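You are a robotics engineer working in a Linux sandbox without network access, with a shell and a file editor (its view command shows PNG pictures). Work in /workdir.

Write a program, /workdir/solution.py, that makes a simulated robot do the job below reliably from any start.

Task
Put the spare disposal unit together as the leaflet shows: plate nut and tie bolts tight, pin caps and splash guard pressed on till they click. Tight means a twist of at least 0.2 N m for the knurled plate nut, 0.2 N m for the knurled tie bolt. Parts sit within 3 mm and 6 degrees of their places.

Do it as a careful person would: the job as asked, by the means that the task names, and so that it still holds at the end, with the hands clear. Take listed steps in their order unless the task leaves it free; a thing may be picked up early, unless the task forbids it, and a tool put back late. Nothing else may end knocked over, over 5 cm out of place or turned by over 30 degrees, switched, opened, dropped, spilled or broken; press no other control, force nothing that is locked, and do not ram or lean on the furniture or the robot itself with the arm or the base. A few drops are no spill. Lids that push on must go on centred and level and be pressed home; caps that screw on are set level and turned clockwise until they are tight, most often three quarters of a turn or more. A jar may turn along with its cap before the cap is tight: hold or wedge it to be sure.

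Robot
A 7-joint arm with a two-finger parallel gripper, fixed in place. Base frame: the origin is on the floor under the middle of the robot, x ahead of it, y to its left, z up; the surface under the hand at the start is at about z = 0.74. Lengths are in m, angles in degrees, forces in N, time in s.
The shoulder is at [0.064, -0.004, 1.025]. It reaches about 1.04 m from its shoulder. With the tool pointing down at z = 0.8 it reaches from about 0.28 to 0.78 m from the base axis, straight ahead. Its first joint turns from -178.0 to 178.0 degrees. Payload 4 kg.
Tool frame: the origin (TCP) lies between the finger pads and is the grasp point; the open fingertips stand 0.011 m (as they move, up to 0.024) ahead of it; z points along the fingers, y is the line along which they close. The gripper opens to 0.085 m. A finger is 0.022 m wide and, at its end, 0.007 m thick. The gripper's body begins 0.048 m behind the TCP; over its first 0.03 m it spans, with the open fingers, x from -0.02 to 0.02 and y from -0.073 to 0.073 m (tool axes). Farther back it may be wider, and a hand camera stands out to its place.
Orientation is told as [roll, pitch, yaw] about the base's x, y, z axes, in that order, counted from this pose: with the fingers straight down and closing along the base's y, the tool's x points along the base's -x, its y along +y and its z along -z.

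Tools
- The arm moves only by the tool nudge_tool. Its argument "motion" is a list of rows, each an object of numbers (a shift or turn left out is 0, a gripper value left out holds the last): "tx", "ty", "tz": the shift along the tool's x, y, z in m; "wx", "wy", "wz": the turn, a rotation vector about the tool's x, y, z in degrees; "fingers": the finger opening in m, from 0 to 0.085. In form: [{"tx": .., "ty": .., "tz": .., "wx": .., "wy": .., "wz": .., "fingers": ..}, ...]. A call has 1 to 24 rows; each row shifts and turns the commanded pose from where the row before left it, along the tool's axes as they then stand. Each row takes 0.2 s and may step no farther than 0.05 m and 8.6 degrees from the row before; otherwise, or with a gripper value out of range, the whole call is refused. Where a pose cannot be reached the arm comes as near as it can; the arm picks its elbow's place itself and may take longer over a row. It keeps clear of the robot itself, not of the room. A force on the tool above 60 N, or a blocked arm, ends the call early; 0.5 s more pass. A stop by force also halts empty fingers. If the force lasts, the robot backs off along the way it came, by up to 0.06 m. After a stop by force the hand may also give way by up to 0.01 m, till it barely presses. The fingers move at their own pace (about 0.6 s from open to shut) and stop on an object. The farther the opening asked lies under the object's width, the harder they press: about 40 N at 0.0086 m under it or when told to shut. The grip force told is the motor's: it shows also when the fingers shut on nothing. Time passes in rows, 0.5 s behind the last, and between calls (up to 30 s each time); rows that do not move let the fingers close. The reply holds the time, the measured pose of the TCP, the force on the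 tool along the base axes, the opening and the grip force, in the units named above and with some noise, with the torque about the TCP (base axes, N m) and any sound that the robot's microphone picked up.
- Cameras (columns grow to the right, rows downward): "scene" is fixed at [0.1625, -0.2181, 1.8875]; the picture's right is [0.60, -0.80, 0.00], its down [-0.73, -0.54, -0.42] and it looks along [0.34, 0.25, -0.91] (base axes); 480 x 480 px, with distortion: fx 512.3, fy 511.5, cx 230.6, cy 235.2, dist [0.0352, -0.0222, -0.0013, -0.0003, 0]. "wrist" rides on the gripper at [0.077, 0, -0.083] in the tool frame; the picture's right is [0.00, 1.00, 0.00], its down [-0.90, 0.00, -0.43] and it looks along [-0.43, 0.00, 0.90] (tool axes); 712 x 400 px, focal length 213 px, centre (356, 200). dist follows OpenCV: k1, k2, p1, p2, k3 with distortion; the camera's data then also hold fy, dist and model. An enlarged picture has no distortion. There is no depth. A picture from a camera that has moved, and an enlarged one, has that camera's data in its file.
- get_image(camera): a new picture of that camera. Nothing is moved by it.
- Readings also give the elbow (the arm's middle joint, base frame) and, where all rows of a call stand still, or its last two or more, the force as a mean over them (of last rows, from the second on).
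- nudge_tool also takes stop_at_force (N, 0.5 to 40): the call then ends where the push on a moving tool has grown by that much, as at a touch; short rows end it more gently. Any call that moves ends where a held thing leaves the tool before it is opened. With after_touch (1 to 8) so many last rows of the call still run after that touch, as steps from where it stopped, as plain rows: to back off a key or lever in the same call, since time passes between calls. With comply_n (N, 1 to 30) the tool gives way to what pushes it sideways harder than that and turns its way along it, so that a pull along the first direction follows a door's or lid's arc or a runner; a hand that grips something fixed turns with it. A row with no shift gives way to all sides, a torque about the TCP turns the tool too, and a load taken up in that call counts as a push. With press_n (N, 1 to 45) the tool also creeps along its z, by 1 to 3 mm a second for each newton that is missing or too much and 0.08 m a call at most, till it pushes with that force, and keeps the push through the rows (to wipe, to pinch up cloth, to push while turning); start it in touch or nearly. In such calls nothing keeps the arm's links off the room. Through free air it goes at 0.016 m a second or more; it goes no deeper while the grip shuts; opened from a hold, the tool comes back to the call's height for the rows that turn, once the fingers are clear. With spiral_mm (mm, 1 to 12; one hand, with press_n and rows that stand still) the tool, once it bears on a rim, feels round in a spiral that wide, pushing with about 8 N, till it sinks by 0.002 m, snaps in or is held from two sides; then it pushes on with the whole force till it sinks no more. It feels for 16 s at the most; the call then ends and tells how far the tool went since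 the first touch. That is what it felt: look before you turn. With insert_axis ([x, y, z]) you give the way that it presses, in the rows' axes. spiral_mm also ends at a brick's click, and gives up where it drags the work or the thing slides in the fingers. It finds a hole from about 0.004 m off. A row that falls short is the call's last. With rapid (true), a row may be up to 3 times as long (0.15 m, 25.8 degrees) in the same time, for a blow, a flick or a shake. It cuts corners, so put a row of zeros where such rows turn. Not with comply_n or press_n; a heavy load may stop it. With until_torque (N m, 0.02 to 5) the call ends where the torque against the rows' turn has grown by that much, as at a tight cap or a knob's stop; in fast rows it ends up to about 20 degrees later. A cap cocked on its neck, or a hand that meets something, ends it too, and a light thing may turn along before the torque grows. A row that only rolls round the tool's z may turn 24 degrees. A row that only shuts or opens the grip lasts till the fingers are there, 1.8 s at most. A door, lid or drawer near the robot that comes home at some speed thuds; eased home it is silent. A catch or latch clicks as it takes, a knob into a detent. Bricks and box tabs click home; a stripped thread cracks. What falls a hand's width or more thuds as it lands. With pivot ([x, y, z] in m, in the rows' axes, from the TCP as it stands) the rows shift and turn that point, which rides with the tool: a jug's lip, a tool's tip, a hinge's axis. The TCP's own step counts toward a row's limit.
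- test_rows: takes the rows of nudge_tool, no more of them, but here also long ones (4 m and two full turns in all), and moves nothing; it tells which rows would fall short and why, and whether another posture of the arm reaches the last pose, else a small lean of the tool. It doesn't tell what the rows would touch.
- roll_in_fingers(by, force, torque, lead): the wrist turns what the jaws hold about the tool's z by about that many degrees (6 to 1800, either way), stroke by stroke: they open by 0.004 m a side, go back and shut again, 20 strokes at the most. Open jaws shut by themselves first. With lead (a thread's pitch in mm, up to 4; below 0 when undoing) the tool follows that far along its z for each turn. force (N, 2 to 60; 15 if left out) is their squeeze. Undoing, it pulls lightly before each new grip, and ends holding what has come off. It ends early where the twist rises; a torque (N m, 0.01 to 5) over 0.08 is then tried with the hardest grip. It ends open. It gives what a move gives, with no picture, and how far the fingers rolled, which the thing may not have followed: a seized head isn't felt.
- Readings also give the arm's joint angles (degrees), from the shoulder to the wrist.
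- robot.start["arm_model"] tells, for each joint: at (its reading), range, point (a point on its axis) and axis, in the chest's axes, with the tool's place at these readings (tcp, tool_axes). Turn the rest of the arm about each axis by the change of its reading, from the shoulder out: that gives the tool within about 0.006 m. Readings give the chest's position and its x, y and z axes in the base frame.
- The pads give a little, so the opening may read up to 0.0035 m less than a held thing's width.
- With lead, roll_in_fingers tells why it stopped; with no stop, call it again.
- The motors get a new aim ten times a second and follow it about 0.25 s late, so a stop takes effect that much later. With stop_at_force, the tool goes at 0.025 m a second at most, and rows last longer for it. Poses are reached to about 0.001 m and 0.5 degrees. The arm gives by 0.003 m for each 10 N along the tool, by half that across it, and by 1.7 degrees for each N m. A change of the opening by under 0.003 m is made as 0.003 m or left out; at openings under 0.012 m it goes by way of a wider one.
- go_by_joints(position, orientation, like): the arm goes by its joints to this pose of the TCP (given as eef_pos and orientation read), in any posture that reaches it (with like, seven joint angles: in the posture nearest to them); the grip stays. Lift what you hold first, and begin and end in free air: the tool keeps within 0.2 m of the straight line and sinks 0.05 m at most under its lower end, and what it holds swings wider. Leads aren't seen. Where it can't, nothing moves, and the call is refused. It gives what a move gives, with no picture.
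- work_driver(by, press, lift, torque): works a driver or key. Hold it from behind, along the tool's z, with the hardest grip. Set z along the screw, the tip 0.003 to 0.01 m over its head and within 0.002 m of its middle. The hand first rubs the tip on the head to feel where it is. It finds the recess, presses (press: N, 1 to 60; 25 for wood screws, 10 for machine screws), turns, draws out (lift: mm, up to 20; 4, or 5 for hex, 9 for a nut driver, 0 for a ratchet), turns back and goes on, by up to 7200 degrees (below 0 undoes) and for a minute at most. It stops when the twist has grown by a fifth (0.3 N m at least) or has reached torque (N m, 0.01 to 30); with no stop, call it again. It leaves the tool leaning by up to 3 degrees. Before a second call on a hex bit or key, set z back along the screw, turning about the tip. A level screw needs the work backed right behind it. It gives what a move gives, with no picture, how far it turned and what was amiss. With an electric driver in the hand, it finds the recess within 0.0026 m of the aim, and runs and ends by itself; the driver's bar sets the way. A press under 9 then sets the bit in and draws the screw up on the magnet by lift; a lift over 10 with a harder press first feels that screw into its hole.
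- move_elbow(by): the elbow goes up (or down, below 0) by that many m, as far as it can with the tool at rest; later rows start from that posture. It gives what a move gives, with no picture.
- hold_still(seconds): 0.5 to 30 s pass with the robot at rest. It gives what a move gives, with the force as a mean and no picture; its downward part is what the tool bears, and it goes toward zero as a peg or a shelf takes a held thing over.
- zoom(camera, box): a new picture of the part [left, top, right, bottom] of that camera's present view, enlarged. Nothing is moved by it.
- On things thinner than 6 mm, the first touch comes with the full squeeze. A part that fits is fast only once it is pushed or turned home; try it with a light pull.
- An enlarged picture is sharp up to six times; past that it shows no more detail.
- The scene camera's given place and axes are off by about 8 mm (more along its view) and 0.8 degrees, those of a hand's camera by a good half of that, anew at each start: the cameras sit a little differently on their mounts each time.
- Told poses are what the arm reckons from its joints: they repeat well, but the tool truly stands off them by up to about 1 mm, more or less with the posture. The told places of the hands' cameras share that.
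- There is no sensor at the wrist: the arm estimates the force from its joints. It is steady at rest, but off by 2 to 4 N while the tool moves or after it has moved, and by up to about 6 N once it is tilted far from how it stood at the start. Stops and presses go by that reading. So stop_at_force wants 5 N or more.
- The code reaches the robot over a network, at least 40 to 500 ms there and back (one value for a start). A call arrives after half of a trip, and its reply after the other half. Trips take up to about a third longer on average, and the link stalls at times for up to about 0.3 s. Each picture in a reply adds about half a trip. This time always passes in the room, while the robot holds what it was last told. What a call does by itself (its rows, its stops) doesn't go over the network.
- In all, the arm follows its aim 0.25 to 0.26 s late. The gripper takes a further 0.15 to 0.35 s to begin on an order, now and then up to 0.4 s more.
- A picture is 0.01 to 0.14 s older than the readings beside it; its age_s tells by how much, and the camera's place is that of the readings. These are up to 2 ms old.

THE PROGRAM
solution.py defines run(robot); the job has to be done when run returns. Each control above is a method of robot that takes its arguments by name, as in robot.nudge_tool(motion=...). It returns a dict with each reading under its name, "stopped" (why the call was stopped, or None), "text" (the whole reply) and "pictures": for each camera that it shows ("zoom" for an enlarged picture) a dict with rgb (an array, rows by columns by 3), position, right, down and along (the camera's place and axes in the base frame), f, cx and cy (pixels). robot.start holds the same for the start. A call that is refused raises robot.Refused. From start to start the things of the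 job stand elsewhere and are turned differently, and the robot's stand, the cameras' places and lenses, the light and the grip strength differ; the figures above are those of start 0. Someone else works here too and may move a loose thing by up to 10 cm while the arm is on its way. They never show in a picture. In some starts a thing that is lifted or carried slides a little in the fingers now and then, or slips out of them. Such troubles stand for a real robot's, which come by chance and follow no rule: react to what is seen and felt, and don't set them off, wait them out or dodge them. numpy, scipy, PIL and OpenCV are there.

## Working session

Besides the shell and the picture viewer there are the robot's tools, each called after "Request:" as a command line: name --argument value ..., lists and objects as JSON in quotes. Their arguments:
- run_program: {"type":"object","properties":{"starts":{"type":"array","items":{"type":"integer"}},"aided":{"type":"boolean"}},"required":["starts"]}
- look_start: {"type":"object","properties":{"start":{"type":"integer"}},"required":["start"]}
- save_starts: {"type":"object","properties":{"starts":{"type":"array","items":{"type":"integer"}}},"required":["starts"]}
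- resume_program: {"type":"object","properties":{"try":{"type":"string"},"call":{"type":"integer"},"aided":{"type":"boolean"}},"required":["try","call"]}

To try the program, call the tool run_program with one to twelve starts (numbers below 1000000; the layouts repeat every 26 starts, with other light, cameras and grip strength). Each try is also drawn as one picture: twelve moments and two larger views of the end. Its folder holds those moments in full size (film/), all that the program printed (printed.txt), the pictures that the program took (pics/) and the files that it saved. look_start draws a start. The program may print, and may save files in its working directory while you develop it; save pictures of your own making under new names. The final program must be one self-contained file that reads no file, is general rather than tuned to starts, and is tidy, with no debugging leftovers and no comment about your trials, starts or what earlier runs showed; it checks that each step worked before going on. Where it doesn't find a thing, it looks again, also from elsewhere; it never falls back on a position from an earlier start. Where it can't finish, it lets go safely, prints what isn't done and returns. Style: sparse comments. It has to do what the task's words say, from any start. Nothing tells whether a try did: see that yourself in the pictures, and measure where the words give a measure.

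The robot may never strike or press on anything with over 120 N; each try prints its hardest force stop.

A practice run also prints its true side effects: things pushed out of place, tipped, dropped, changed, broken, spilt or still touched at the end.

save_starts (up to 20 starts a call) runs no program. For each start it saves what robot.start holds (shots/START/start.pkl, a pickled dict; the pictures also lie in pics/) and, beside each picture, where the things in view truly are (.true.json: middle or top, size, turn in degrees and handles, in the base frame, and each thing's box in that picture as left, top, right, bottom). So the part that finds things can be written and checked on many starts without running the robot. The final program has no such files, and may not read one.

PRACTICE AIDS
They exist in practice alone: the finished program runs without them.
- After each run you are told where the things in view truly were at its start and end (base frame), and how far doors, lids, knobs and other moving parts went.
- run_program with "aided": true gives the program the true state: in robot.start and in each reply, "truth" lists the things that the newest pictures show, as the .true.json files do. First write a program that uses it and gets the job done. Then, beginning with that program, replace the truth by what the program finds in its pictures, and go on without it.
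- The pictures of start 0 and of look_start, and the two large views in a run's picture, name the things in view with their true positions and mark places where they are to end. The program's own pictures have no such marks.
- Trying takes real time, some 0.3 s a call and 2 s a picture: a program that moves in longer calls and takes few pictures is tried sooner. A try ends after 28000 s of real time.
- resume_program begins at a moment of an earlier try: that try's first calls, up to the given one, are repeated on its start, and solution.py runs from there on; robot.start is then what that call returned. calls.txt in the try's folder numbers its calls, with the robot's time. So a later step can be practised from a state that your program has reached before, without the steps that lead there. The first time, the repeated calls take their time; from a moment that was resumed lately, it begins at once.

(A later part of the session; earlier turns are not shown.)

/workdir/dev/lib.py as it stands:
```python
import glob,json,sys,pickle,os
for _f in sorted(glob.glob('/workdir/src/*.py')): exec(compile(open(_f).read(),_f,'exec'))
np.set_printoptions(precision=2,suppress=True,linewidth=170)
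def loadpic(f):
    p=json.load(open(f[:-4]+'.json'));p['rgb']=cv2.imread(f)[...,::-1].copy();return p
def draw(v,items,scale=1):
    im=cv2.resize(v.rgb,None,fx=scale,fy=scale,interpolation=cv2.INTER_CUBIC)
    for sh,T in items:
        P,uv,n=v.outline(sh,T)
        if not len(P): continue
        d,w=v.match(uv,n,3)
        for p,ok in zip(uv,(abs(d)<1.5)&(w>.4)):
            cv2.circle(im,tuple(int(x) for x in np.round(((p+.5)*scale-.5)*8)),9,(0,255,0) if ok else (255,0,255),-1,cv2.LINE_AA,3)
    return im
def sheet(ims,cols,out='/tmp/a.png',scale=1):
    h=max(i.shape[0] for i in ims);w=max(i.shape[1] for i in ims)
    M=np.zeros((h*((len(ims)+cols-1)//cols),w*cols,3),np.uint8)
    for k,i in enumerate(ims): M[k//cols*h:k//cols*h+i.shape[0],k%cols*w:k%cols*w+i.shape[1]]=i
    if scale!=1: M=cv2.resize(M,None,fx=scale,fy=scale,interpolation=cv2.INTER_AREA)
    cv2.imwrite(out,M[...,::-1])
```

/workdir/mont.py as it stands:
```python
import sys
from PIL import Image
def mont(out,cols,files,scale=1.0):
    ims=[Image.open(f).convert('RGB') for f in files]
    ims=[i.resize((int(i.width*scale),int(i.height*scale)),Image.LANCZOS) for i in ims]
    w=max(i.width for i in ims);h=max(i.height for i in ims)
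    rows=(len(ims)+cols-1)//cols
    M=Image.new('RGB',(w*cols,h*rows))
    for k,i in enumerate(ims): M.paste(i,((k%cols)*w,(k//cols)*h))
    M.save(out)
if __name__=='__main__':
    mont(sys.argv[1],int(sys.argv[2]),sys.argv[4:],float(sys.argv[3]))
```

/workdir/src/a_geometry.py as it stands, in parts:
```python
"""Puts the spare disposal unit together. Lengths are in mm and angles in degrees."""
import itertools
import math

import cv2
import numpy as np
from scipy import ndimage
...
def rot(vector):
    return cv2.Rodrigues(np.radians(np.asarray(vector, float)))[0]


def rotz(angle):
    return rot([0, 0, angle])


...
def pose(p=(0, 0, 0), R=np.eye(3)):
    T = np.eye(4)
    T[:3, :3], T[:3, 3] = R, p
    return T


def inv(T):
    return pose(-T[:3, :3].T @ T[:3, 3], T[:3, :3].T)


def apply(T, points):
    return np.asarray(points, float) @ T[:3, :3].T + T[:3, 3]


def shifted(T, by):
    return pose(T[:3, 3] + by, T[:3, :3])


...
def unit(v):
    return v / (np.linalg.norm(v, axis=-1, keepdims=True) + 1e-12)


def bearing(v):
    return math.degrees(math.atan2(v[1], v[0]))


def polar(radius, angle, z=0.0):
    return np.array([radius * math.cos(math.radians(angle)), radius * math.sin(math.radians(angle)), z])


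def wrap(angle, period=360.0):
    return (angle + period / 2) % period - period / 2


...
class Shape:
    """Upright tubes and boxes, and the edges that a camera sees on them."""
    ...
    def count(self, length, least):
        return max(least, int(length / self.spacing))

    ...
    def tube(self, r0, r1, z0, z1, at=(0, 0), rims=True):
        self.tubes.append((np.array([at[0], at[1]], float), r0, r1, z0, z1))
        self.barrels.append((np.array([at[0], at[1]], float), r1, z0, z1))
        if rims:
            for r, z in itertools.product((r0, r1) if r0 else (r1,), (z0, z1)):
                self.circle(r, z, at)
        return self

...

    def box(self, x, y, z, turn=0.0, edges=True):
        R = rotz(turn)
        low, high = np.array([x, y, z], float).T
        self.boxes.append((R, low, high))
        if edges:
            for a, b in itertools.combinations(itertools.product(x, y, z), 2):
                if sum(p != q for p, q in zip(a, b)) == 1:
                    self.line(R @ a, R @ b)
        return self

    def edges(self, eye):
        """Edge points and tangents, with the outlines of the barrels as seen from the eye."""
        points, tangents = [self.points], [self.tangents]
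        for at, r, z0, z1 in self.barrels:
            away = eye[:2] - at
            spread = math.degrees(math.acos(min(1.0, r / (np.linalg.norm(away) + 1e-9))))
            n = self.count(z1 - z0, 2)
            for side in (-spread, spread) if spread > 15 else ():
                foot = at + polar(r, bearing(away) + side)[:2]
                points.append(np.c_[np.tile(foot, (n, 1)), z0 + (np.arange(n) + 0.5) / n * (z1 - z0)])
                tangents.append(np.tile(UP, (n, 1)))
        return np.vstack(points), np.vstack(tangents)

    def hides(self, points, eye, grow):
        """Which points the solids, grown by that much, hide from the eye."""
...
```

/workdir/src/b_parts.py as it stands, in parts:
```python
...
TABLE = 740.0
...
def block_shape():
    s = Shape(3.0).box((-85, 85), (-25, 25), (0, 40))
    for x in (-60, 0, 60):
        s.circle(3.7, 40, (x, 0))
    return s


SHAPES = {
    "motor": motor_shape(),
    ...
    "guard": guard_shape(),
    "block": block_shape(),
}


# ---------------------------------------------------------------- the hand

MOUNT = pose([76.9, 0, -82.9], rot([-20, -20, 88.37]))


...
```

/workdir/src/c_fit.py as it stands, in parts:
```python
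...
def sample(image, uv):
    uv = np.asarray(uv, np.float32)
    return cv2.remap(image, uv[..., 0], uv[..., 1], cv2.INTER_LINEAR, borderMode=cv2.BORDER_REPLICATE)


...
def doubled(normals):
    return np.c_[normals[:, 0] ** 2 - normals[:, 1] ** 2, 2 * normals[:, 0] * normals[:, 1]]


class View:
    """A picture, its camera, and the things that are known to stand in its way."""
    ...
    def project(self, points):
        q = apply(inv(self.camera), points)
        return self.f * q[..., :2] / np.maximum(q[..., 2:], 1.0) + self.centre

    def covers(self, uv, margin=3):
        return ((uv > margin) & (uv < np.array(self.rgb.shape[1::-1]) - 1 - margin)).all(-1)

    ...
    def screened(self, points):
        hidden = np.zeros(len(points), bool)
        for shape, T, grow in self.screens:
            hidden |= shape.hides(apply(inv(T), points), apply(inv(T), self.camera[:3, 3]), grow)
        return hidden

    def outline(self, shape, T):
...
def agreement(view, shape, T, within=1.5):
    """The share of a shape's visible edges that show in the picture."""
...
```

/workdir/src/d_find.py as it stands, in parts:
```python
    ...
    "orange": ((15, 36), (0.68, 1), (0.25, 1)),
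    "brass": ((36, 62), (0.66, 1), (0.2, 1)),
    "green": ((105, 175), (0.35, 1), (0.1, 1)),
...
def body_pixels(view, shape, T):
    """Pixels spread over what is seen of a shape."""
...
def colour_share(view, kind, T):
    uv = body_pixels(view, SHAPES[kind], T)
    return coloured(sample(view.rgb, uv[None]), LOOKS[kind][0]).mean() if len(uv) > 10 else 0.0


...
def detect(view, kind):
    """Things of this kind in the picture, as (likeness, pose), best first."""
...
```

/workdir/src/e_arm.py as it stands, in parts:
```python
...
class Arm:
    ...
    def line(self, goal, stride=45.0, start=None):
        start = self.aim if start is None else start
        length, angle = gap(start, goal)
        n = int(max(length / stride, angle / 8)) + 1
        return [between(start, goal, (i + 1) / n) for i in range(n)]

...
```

View /workdir/start0/pics/000_scene.png

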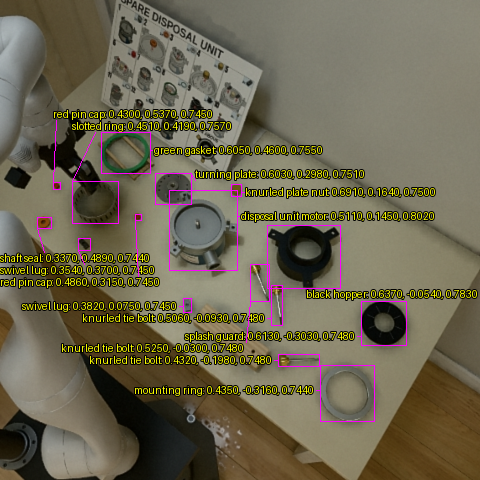

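```bash
cd /workdir/dev && cat > t1.py <<'E'
from lib import *
ims=[]
for s in (1,2,14):
    log,mid,truth=pickle.load(open(f'/workdir/runs/007_start{s}/log.pkl','rb'))
    ims+= [p['rgb'] for t,p in log][1:7:2]
sheet(ims,3,scale=0.85)
for s in (0,1,2,3,5,8,12,14,18,19):
    log,mid,truth=pickle.load(open(f'/workdir/runs/007_start{s}/log.pkl','rb'))
    V=[View(p) for t,p in log]
    for t in truth:
        if 'nut' in t['name']:
            c=np.array(t['centre'])*1000+[0,0,10]
            for v in V:
                uv=v.project(c)
                if v.covers(uv,20):
                    x,y=uv.astype(int);hsv=cv2.cvtColor(v.rgb.astype(np.float32)/255,cv2.COLOR_RGB2HSV)
                    print(s,np.median(hsv[y-6:y+7,x-6:x+7].reshape(-1,3),0),np.median(hsv[y-20:y+20,max(x-40,0):x+40].reshape(-1,3),0))
E
python t1.py
```

```text
0 [48.13  0.87  0.41] [53.68  0.42  0.35]
0 [49.37  0.72  0.53] [72.86  0.15  0.61]
1 [42.62  0.8   0.54] [39.51  0.33  0.46]
1 [42.6   0.86  0.45] [40.    0.31  0.45]
2 [41.82  0.64  0.78] [43.64  0.27  0.58]
2 [41.87  0.64  0.84] [43.04  0.26  0.7 ]
3 [46.8   0.65  0.61] [47.14  0.24  0.51]
3 [45.    0.56  0.93] [50.4   0.17  0.68]
3 [45.13  0.6   0.78] [48.89  0.17  0.68]
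5 [46.43  0.86  0.38] [47.29  0.22  0.44]
5 [44.13  0.55  0.84] [48.89  0.15  0.66]
8 [46.47  0.72  0.55] [53.33  0.23  0.52]
12 [45.    0.69  0.57] [46.    0.27  0.47]
12 [45.12  0.58  0.81] [50.    0.15  0.68]
14 [44.    0.58  0.73] [50.    0.13  0.69]
14 [43.77  0.57  0.82] [45.45  0.5   0.57]
18 [44.35  0.88  0.4 ] [44.12  0.37  0.4 ]
19 [42.64  0.56  0.85] [43.12  0.17  0.75]
19 [44.12  0.75  0.52] [44.62  0.21  0.49]
```

View /tmp/a.png

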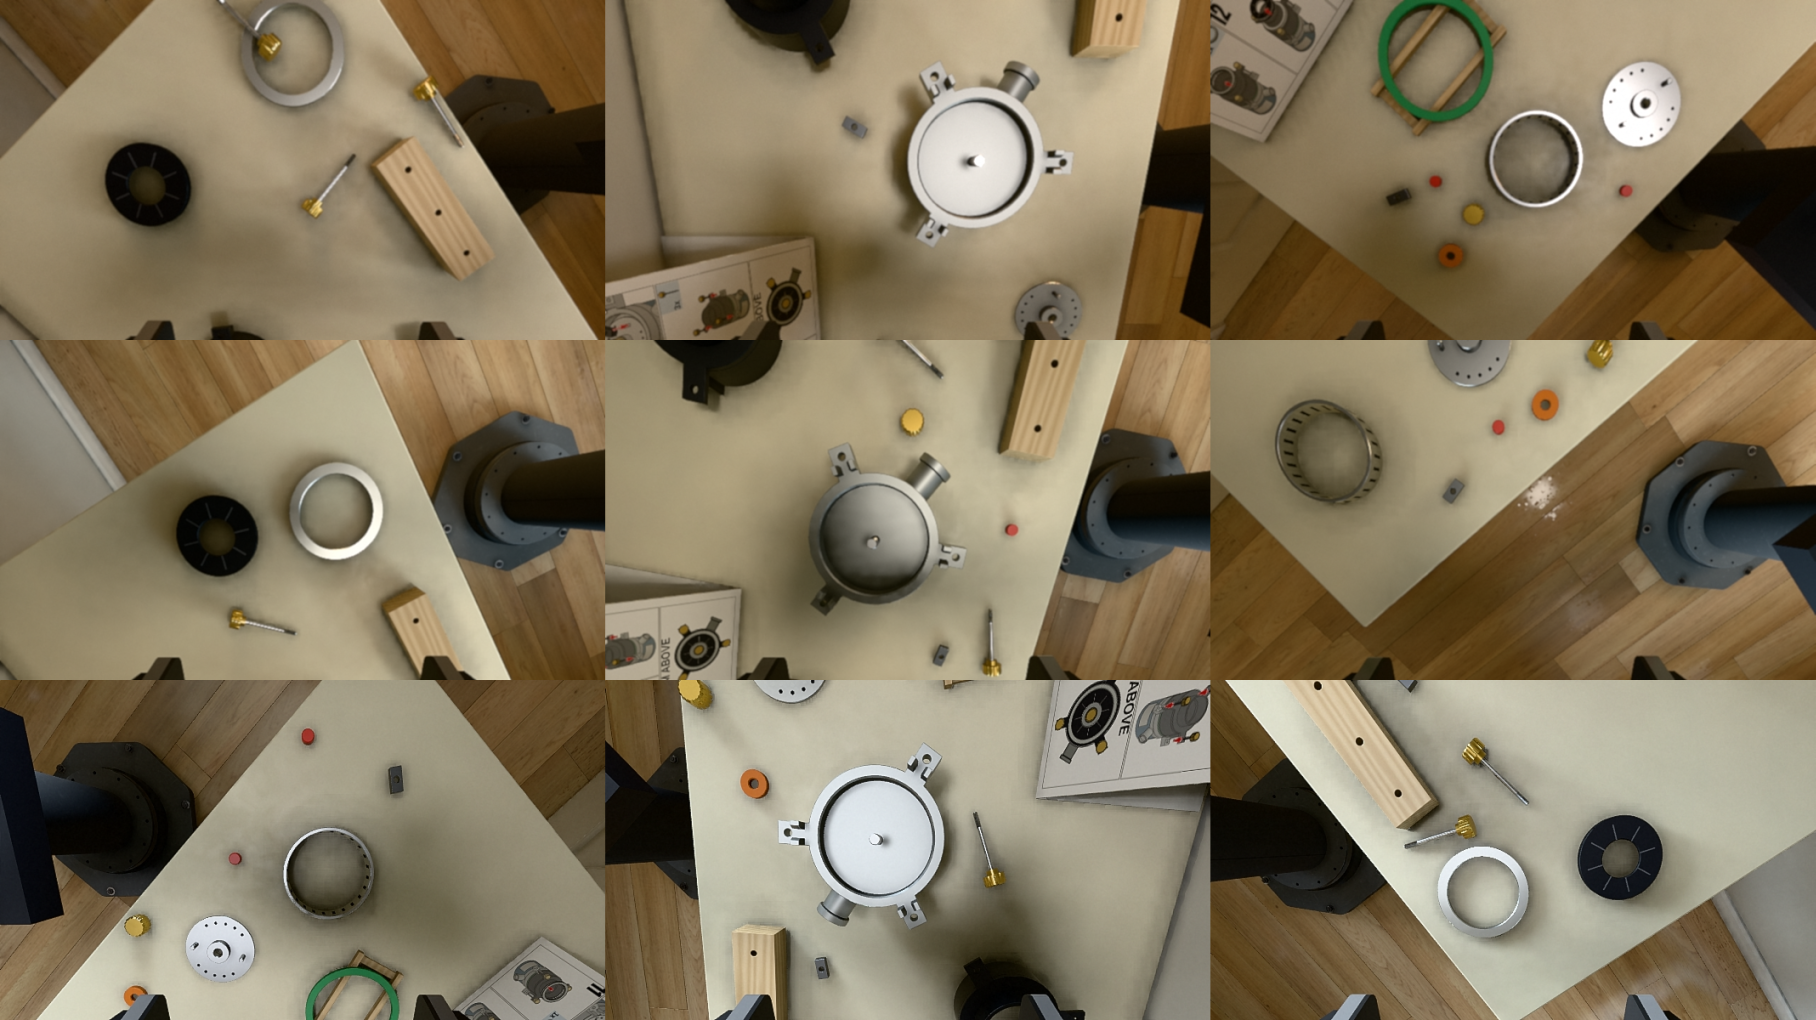

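```bash
cd /workdir/dev && cat > t1.py <<'E'
from lib import *
for s in range(20):
    T={}
    for f in glob.glob(f'/workdir/shots/{s}/pics/*.true.json'):
        d=json.load(open(f))
        if s==0: print(type(d), list(d.keys()) if isinstance(d,dict) else d[0])
        for t in (d['things'] if isinstance(d,dict) else d): T[t['name']]=t
    if s==0: print(list(T))
    print(s,[(k[:8],np.round(np.array(t.get('centre',t.get('top')))*1000).astype(int).tolist(),t.get('turn_deg',t.get('yaw')),t.get('size') if 'leaf' in k else '') for k,t in T.items() if any(w in k for w in('leaf','rest','block','motor','gasket','table'))])
E
python t1.py; cd ..; python mont.py /tmp/a.png 5 0.75 $(for i in 1 2 3 4 5 9 11 14 18 19; do echo shots/$i/pics/*scene.png; done)
```

```text
<class 'dict'> ['time_s', 'things']
<class 'dict'> ['time_s', 'things']
['shaft seal', 'turning plate', 'swivel lug', 'slotted ring', 'green gasket', 'black hopper', 'mounting ring', 'knurled plate nut', 'splash guard', 'red pin cap', 'knurled tie bolt', 'disposal unit motor']
0 [('green ga', [605, 460, 755], -100.0, ''), ('disposal', [511, 145, 802], -90.0, '')]
1 [('green ga', [596, 312, 755], -93.0, ''), ('bolt blo', [380, -200, 760], -90.0, '')]
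2 [('green ga', [760, 440, 755], -90.0, ''), ('bolt blo', [530, -50, 760], -90.0, '')]
3 [('green ga', [692, 334, 755], -78.0, ''), ('bolt blo', [510, -210, 760], -107.0, '')]
4 [('green ga', [708, 456, 755], -83.0, ''), ('bolt blo', [480, -50, 760], -90.0, '')]
5 [('green ga', [765, -195, 755], -133.0, ''), ('disposal', [499, -365, 802], -135.0, '')]
6 [('green ga', [627, 334, 755], -68.0, ''), ('bolt blo', [425, -94, 760], -83.0, '')]
7 [('green ga', [650, 287, 755], -94.0, ''), ('bolt blo', [430, -200, 760], -90.0, '')]
8 [('green ga', [647, 355, 755], -97.0, ''), ('disposal', [561, 95, 802], -90.0, '')]
9 [('green ga', [635, 330, 755], -60.0, ''), ('bolt blo', [480, -150, 760], -90.0, '')]
10 [('green ga', [663, 315, 755], -89.0, ''), ('disposal', [561, 45, 802], -90.0, '')]
11 [('green ga', [643, 422, 755], -96.0, ''), ('bolt blo', [430, -100, 760], -90.0, '')]
12 [('green ga', [620, 342, 755], -82.0, ''), ('disposal', [561, 95, 802], -90.0, '')]
13 [('green ga', [653, 362, 755], -85.0, ''), ('disposal', [561, 45, 802], -90.0, '')]
14 [('green ga', [284, 626, 755], -30.0, '')]
15 [('green ga', [622, 334, 755], -90.0, ''), ('disposal', [561, 45, 802], -90.0, ''), ('ring res', [622, 334, 746], -90.0, '')]
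16 [('green ga', [663, 301, 755], -98.0, ''), ('bolt blo', [430, -150, 760], -90.0, '')]
17 [('green ga', [660, 290, 755], -90.0, ''), ('disposal', [562, -5, 802], -90.0, '')]
18 [('green ga', [178, 807, 755], -36.0, '')]
19 [('green ga', [503, 630, 755], -93.0, ''), ('disposal', [411, 345, 802], -90.0, '')]
```

View /tmp/a.png

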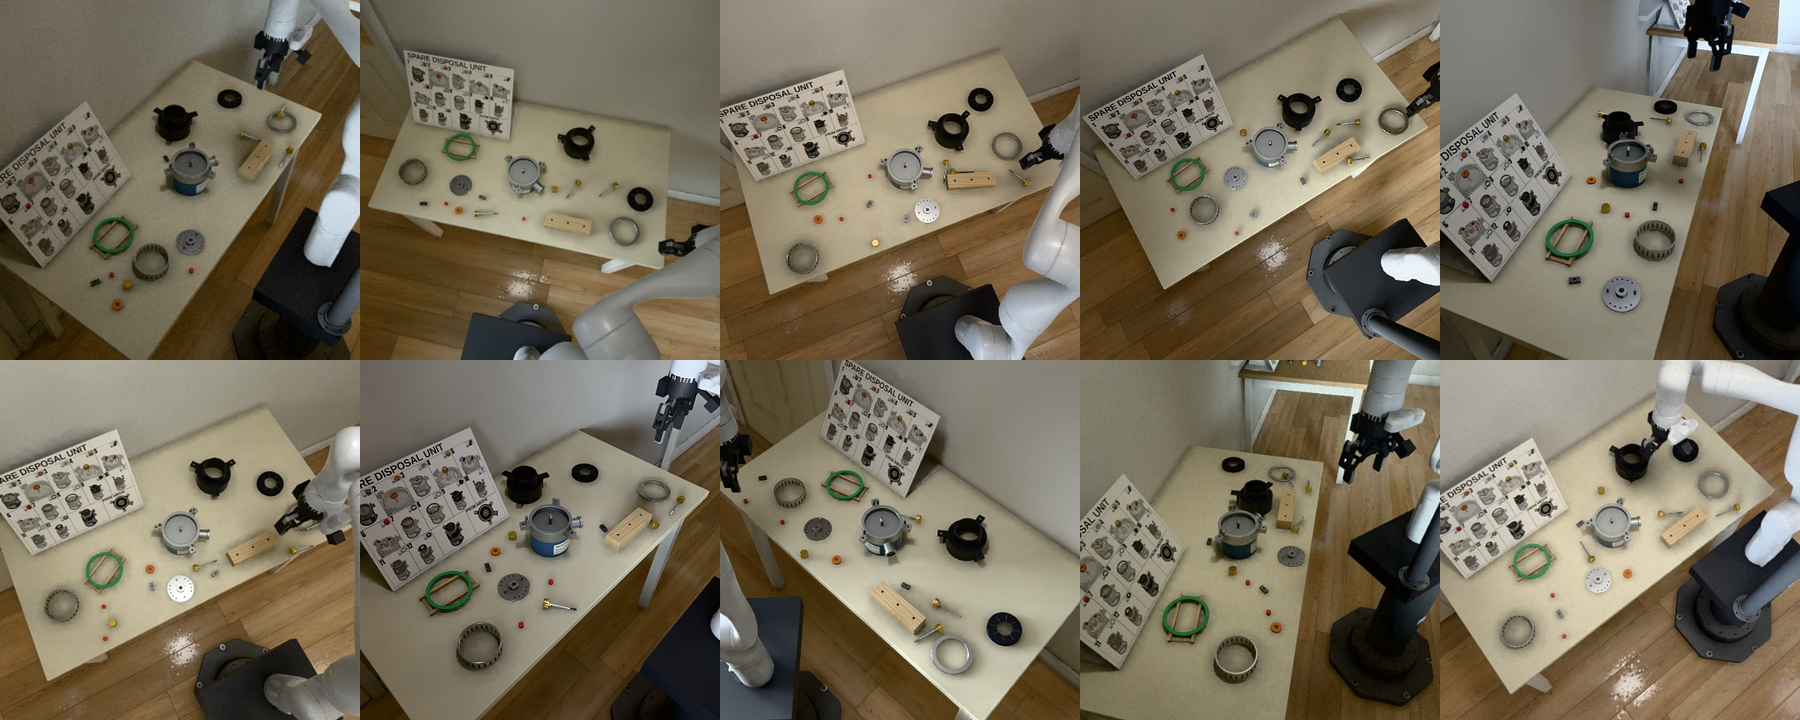

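```bash
cd /workdir/dev && cat > t1.py <<'E'
from lib import *
def leaf(w,h,lean):
    s=Shape(4.0)
    c=[(-w/2,0,0),(w/2,0,0),(w/2,h*math.sin(math.radians(lean)),h*math.cos(math.radians(lean))),(-w/2,h*math.sin(math.radians(lean)),h*math.cos(math.radians(lean)))]
    for a,b in zip(c,c[1:]+c[:1]): s.line(a,b)
    return s
ims=[]
for s in (0,2,5,14):
    log,mid,truth=pickle.load(open(f'/workdir/runs/007_start{s}/log.pkl','rb'))
    V=[View(p) for t,p in log]
    M=max([f for v in V for f in detect(v,'motor')],key=lambda f:f[0])[1]
    yaw={5:-135,14:-45}.get(s,-90)
    M=pose(M[:3,3],rotz(yaw+wrap(bearing(M[:,0])-yaw,120)));print(M[:3,3],bearing(M[:,0]))
    L=M@pose([-270,215,0])
    sh=leaf(400,290,22)
    vs=sorted(V,key=lambda v:-v.covers(v.project(apply(L,sh.points))).sum())[:2]
    st=pickle.load(open(f'/workdir/shots/{s}/start.pkl','rb'))
    ims+=[draw(v,[(sh,L)]) for v in vs]+[draw(View(st['pictures']['scene']),[(sh,L)])[:400]]
sheet(ims,3,scale=.9)
E
python t1.py
```

```text
[524.54 151.23 738.91] -90.26304860666244
[675.12 150.63 737.2 ] -90.10766111927694
[ 513.61 -368.58  742.08] -135.15752615628043
[401.2  406.56 735.38] -44.98481131828646
```

View /tmp/a.png

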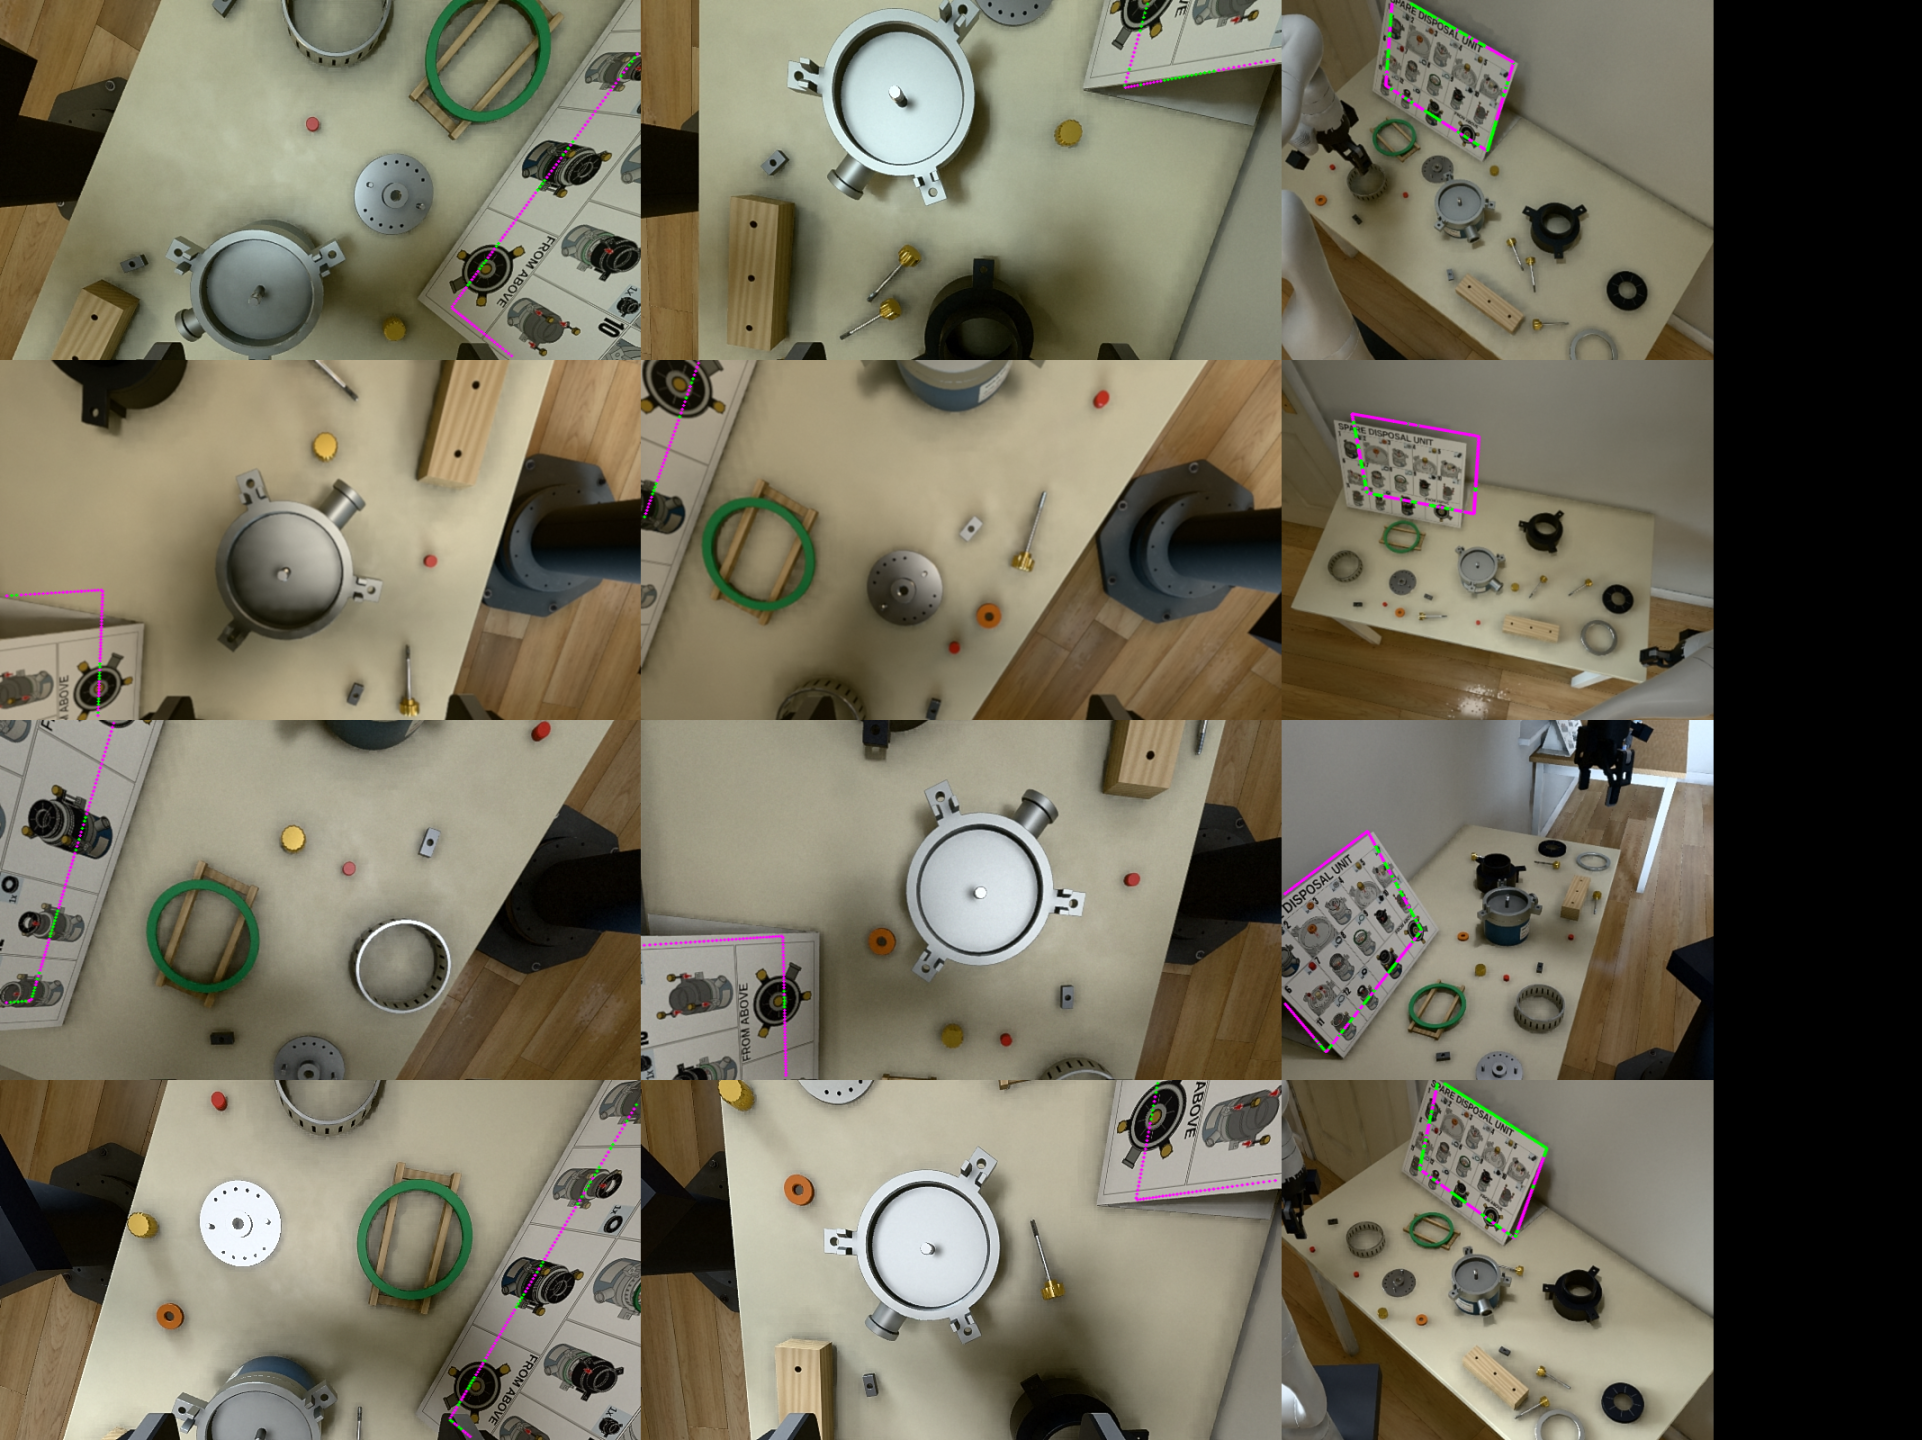

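```bash
cd /workdir/dev && cat > t1.py <<'E'
from lib import *
from scipy.optimize import least_squares
def V_(s):
    log,mid,truth=pickle.load(open(f'/workdir/runs/007_start{s}/log.pkl','rb'))
    st=pickle.load(open(f'/workdir/shots/{s}/start.pkl','rb'))
    return [View(p) for t,p in log],View(st['pictures']['scene'])
V,sc=V_(5)
M=pose([513.6,-368.6,740],rotz(-135))
ims=[]
for lean in (30,):
  for s,M in ((5,pose([513.6,-368.6,740],rotz(-135))),(0,pose([524.5,151.2,740],rotz(-90))),(14,pose([401.2,406.6,740],rotz(-45)))):
    V,sc=V_(s)
    L=M@pose([-280,182,0],rot([-lean,0,0]))
    x,z=np.meshgrid(np.arange(-260,260.),np.arange(360,-40.,-1))
    P=apply(L,np.dstack([x,0*x,z]))
    vs=sorted(V,key=lambda v:-v.covers(v.project(P)).sum())[:2]
    for v in vs+[sc]:
        uv=v.project(P);im=sample(v.rgb,uv)*v.covers(uv)[...,None]
        im=np.ascontiguousarray(im.astype(np.uint8))
        for k in range(10,520,50): im[::4,k]=(255,0,0)
        for k in range(10,400,50): im[k,::4]=(255,0,0)
        ims.append(im)
sheet(ims,3)
E
python t1.py
```

```text
(no output)
```

View /tmp/a.png

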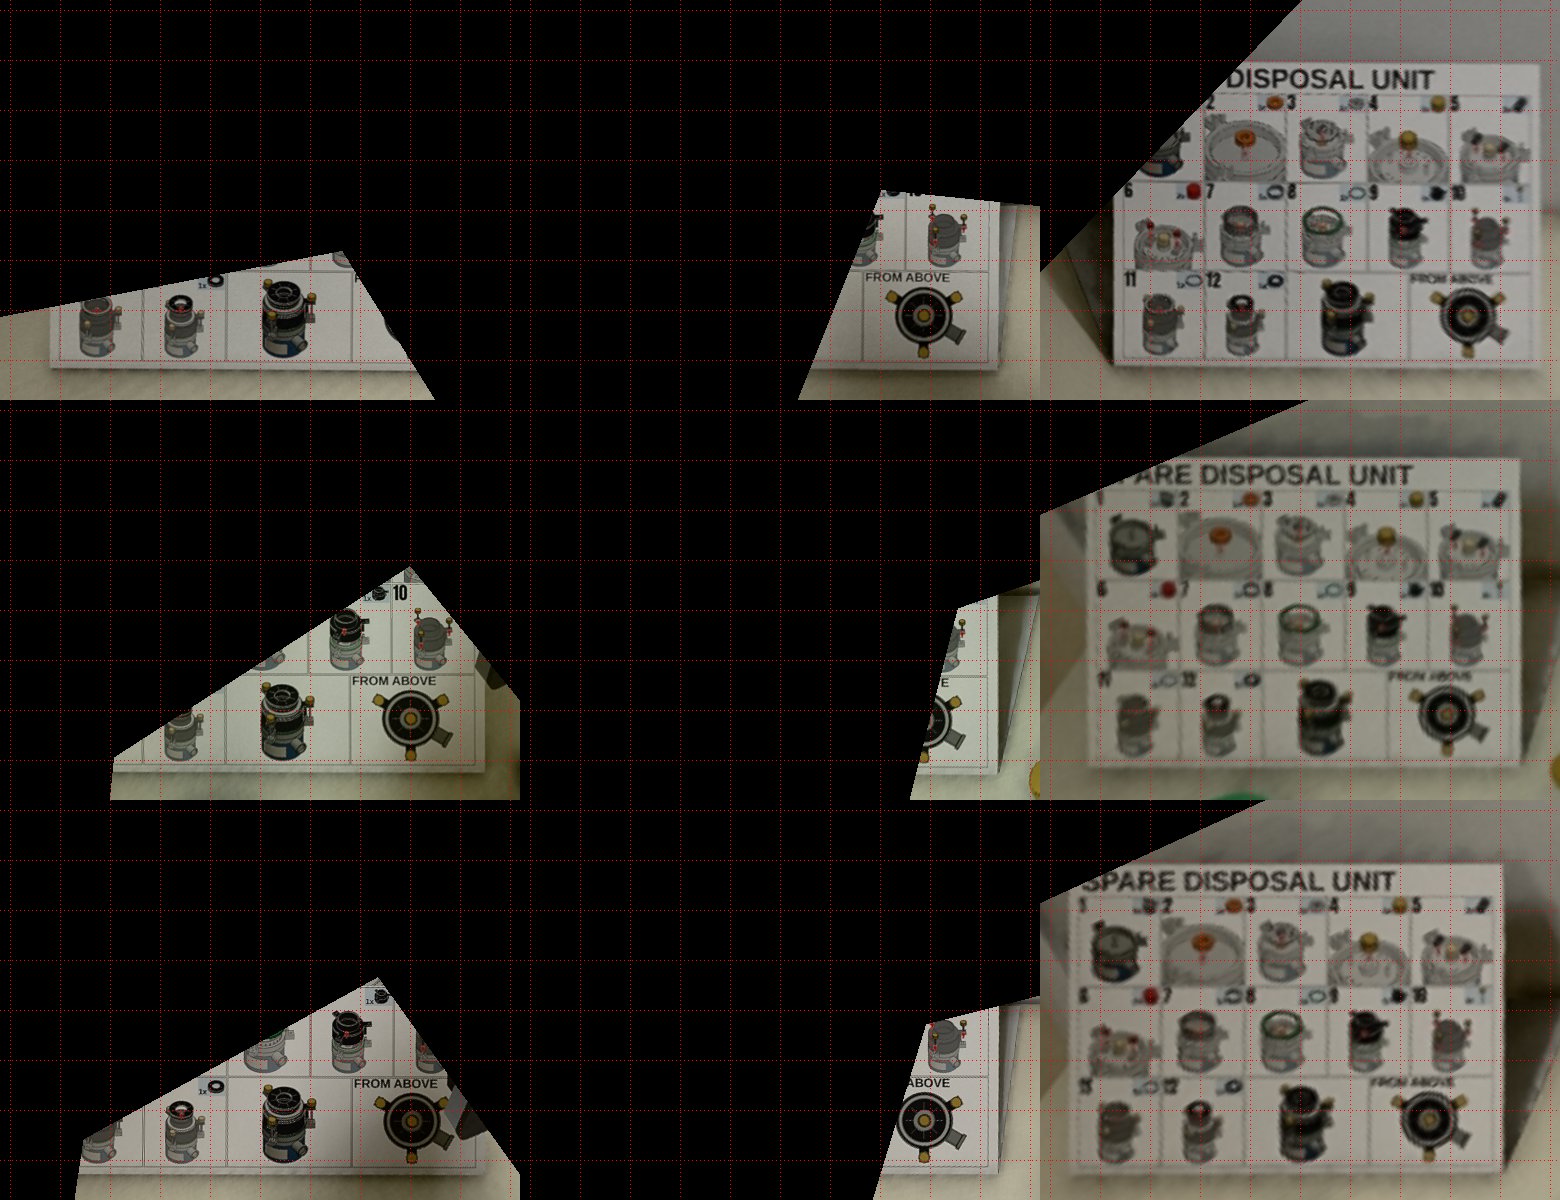

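```bash
cd /workdir/dev && cat ba0.py | head -40; ls ../runs/003_start0/pics | head -50; ls ../runs/004_start0/pics | wc -l; grep -n "zoom\|fingers" exp2.py | head -30
```

```text
from lib import *
from scipy.optimize import least_squares
log=pickle.load(open('/workdir/runs/005_start0/log.pkl','rb'))
Ms=np.array([np.r_[(M:=inv(pose(T[:3,3]*1000,T[:3,:3]))@camera_pose(p))[:3,3],rotvec(M[:3,:3])] for n,T,p,w in log]);print(Ms.mean(0),Ms.std(0))
fs=sorted(glob.glob('/workdir/runs/004_start0/pics/*zoom.png'))[:8]
V=[View(loadpic(fs[i])) for i in (1,4,5,7)]
off=[(0,0),(997,0),(0,560),(997,560)]
obs={'shaft':[(477,202),(1594,249),(598,855),(1404,856)],
'holeW':[(481,424),(1292,254),(288,804),(1682,854)],

'holeSE':[(782,8),None,(678,933),(1277,621)],
'earWc1':[None,(1260,218),(245,779),(1713,888)],
'earWc2':[None,(1259,289),None,(1712,822)],
'lug':[(637,393),None,(241,754),(1786,665)],
'earWroot2':[(515,373),(1364,289),None,(1616,822)],'earWroot1':[(448,373),(1363,218),(357,780),(1617,888)],
'earWbot':[None,None,(259,734),None],
}
del obs['earWbot']
names=list(obs)
def res(x):
    X=pose(x[:3],rot(x[3:6]));r=[]
    for k,n in enumerate(names):
        for v,o,f in zip(V,obs[n],off):
            if o is None: continue
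            v.camera=v.told@X
            r+=list(v.project(x[6+3*k:9+3*k])-((np.array(o)-f+.5)/1.4-.5))
    return np.r_[r,x[:3]/5,x[3:6]/.5]
s=least_squares(res,np.r_[np.zeros(6),np.tile([520,150,830],len(names))],loss='soft_l1')
print(s.x[:6],np.abs(s.fun).mean())
for k,n in enumerate(names): print(n,s.x[6+3*k:9+3*k])
000_scene.json
000_scene.png
000_wrist.json
000_wrist.png
003_zoom.json
003_zoom.png
009_zoom.json
009_zoom.png
013_zoom.json
013_zoom.png
016_zoom.json
016_zoom.png
020_zoom.json
020_zoom.png
024_zoom.json
024_zoom.png
027_zoom.json
027_zoom.png
031_zoom.json
031_zoom.png
44
49:    def zoom(s,name,P,z):
54:        r=s.r.zoom(camera='wrist',box=[float(x) for x in (u-w,v-h,u+w,v+h)])
55:        s.log.append((name,T,r['pictures']['zoom'],s.last['grip_width']))
71:        a.zoom(name,P,z)
```

```bash
cd /workdir && python - <<'E'
import re
def sub(f,a,b):
    s=open(f).read(); assert s.count(a)==1,(f,a,s.count(a)); open(f,'w').write(s.replace(a,b))
sub('src/a_geometry.py','''import itertools
import math
''','''import itertools
import math
from collections import namedtuple
from functools import cached_property
''')
sub('src/a_geometry.py','''    def box(self, x, y, z, turn=0.0, edges=True):
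        R = rotz(turn)
''','''    def box(self, x, y, z, turn=0.0, edges=True, lean=0.0):
        R = rotz(turn) @ rot([-lean, 0, 0])
''')
sub('src/a_geometry.py','''    def edges(self, eye):''','''    @cached_property
    def ball(self):
        """Middle and radius of a ball that holds the solids."""
        corners = [np.r_[at, 0] + polar(r, a, z) for at, _, r, *ends in self.tubes for z in ends
                   for a in range(0, 360, 45)]
        corners += [R @ c for R, low, high in self.boxes for c in itertools.product(*zip(low, high))]
        middle = (np.min(corners, axis=0) + np.max(corners, axis=0)) / 2
        return middle, np.linalg.norm(corners - middle, axis=1).max()

    def edges(self, eye):''')
sub('src/b_parts.py','''SHAPES = {''','''def leaflet_shape():
    s, R = Shape(6.0), rot([-30, 0, 0])
    s.box((-215, 215), (0, 12), (0, 308), edges=False, lean=30)
    for depth in (30, 60, 90, 120):
        s.box((-215, 215), (depth, 165), (0, 1.7 * depth), edges=False)
    for height in (0, 97, 186, 308):
        s.line(R @ (-215, 0, height), R @ (215, 0, height))
    for x in (-215, 215):
        s.line((x, 0, 0), R @ (x, 0, 308))
    return s


SHAPES = {''')
sub('src/b_parts.py','''    "block": block_shape(),
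}
''','''    "block": block_shape(),
    "rack": Shape(5.0).tube(0, 80, 0, 12),
    "leaflet": leaflet_shape(),
}
HEAD = Shape(1.5).tube(0, 12.35, 74, 88)
OUTLET = Shape(1.5).tube(0, 14, 62, 82, rims=False).tube(0, 16.5, 82, 90)
OUTLET_PLACE = pose([0, 0, 69], rotz(-30) @ rot([0, 90, 0]))
''')
sub('src/c_fit.py','''        hidden = np.zeros(len(points), bool)
        for shape, T, grow in self.screens:
            hidden |= shape.hides(apply(inv(T), points), apply(inv(T), self.camera[:3, 3]), grow)
        return hidden
''','''        eye, hidden = self.camera[:3, 3], np.zeros(len(points), bool)
        rays = unit(points - eye)
        for shape, T, grow in self.screens:
            middle, radius = apply(T, shape.ball[0]) - eye, shape.ball[1] + 2
            near = ~hidden & (middle @ middle - (rays @ middle) ** 2 < radius ** 2)
            if near.any():
                hidden[near] = shape.hides(apply(inv(T), points[near]), apply(inv(T), eye), grow)
        return hidden
''')
sub('src/d_find.py','''"brass": ((36, 62), (0.66, 1), (0.2, 1)),''','''"brass": ((36, 62), (0.49, 1), (0.2, 1)),''')
sub('src/d_find.py','''    uv = body_pixels(view, SHAPES[kind], T)
''','''    uv = body_pixels(view, HEAD if kind == "bolt" else SHAPES[kind], T)
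''')
s=open('src/d_find.py').read().rstrip('\n')
s+='''


def find_leaflet(views, behind, facing):
    """The leaflet's pose, sought round a place and about a turn."""
    shape, best = SHAPES["leaflet"], pose([*behind[:2], TABLE], rotz(facing))
    for span, step, turns in ((320, 16, np.arange(-60, 61, 4)), (24, 4, np.arange(-4, 4.1, 1))):
        shifts = np.array(list(itertools.product(*[np.arange(-span, span + 1, step)] * 2, [0])))
        fields = [cv2.GaussianBlur(v.field, (0, 0), 0.4 * step * v.f / (v.camera[2, 3] - TABLE)) for v in views]
        tried = []
        for T in (best @ pose(R=rotz(turn)) for turn in turns):
            points, scores = apply(T, shape.points[::3]), np.zeros(len(shifts))
            for view, field in zip(views, fields):
                along = unit(view.project(points + shape.tangents[::3] @ T[:3, :3].T) - view.project(points))
                uv = view.project(points + shifts[:, None])
                scores -= ((sample(field, uv) * doubled(along)).sum(2) * view.covers(uv)).sum(1)
            tried.append((scores.max(), shifted(T, shifts[scores.argmax()])))
        best = max(tried, key=lambda t: t[0])[1]
    return best


'''
open('src/d_find.py','w').write(s)
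E
cd dev; cat > t1.py <<'E'
from lib import *
import time
ims=[];ims2=[]
for s in (0,1,2,3,5,8,12,14,18,19):
    log,mid,truth=pickle.load(open(f'/workdir/runs/007_start{s}/log.pkl','rb'))
    V=[View(p) for t,p in log]
    sc,M,v=max([(*f,v) for v in V[2:5] for f in detect(v,'motor')],key=lambda f:f[0])
    ag=[agreement(v,OUTLET,M@pose(R=rotz(a))@OUTLET_PLACE,2.5) for a in (0,120,240)]
    M=M@pose(R=rotz(120*np.argmax(ag)))
    st=pickle.load(open(f'/workdir/shots/{s}/start.pkl','rb'));scene=View(st['pictures']['scene'])
    g=[np.array(t['centre'])*1000 for t in truth if 'gasket' in t['name']][0]
    t0=time.time();L=find_leaflet(V+[scene],g,bearing(M[:3,3])-90)
    print(s,np.round(ag,2),round(bearing(M[:,0])),(inv(M)@L)[:3,3],bearing(L[:,0]),time.time()-t0)
    ims.append(draw(scene,[(SHAPES['leaflet'],L)]))
    c=(v.project(apply(M@OUTLET_PLACE,[0,0,80]))*3).astype(int)
    v.screens=[(Shape(1).tube(0,61.5,0,105),M,0)]
    ims2.append(draw(v,[(OUTLET,M@OUTLET_PLACE)],3)[max(c[1]-130,0):c[1]+130,max(c[0]-130,0):c[0]+130])
sheet(ims2,5)
E
python t1.py; python t_find.py '007_*' bolt,nut,lug
```

```text
0 [0.33 0.2  0.69] -90 [-273.57  175.21    1.09] -89.91677276573695 4.294003486633301
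1 [0.15 0.04 0.5 ] -90 [-294.3   175.41    3.66] -88.7842407699553 3.8814306259155273
2 [0.04 0.05 0.52] -90 [-305.64  140.31    2.8 ] -90.42254698934543 3.491523027420044
3 [0.08 0.1  0.53] -90 [-303.34  173.67   -4.75] -90.1313560274381 3.688748836517334
5 [0.14 0.51 0.09] -135 [-269.86  170.25   -2.08] -135.66419609210962 3.524508237838745
8 [0.21 0.06 0.72] -90 [-265.13  172.14   -2.45] -90.79920893047148 3.5994861125946045
12 [0.2  0.1  0.71] -90 [-256.89  172.73    1.2 ] -89.75769172736689 3.5443735122680664
14 [0.22 0.07 0.66] -45 [-283.25  168.53    4.62] -44.61939346649712 3.5209438800811768
18 [0.22 0.11 0.69] -44 [-258.84  160.37   -1.17] -48.38149774095412 3.5006089210510254
19 [0.17 0.1  0.76] -90 [-284.27  189.24   -6.11] -88.96269498826304 3.4218153953552246
007_start0 bolt 1.87/1.39 nut 2.44/2.30 lug 1.86/1.56
007_start1 bolt 1.60/1.28 nut 2.27/1.87 lug 0.00/1.53!!
07_start12 bolt 1.60/1.60!! nut 2.56/2.01 lug 1.90/1.61
07_start14 bolt 1.80/1.70!! nut 2.62/2.02 lug 1.91/1.56
07_start18 bolt 1.81/1.11 nut 2.20/1.93 lug 1.31/1.54!!
07_start19 bolt 0.00/1.32!! nut 2.30/2.15 lug 1.71/1.76!!
007_start2 bolt 1.59/1.28 nut 2.15/1.72 lug 1.85/1.64
007_start3 bolt 1.73/1.62 nut 2.44/2.10 lug 1.91/1.56
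007_start5 bolt 1.58/1.20 nut 2.21/1.87 lug 1.90/1.51
007_start8 bolt 1.86/1.18 nut 2.49/1.90 lug 1.89/1.64
```

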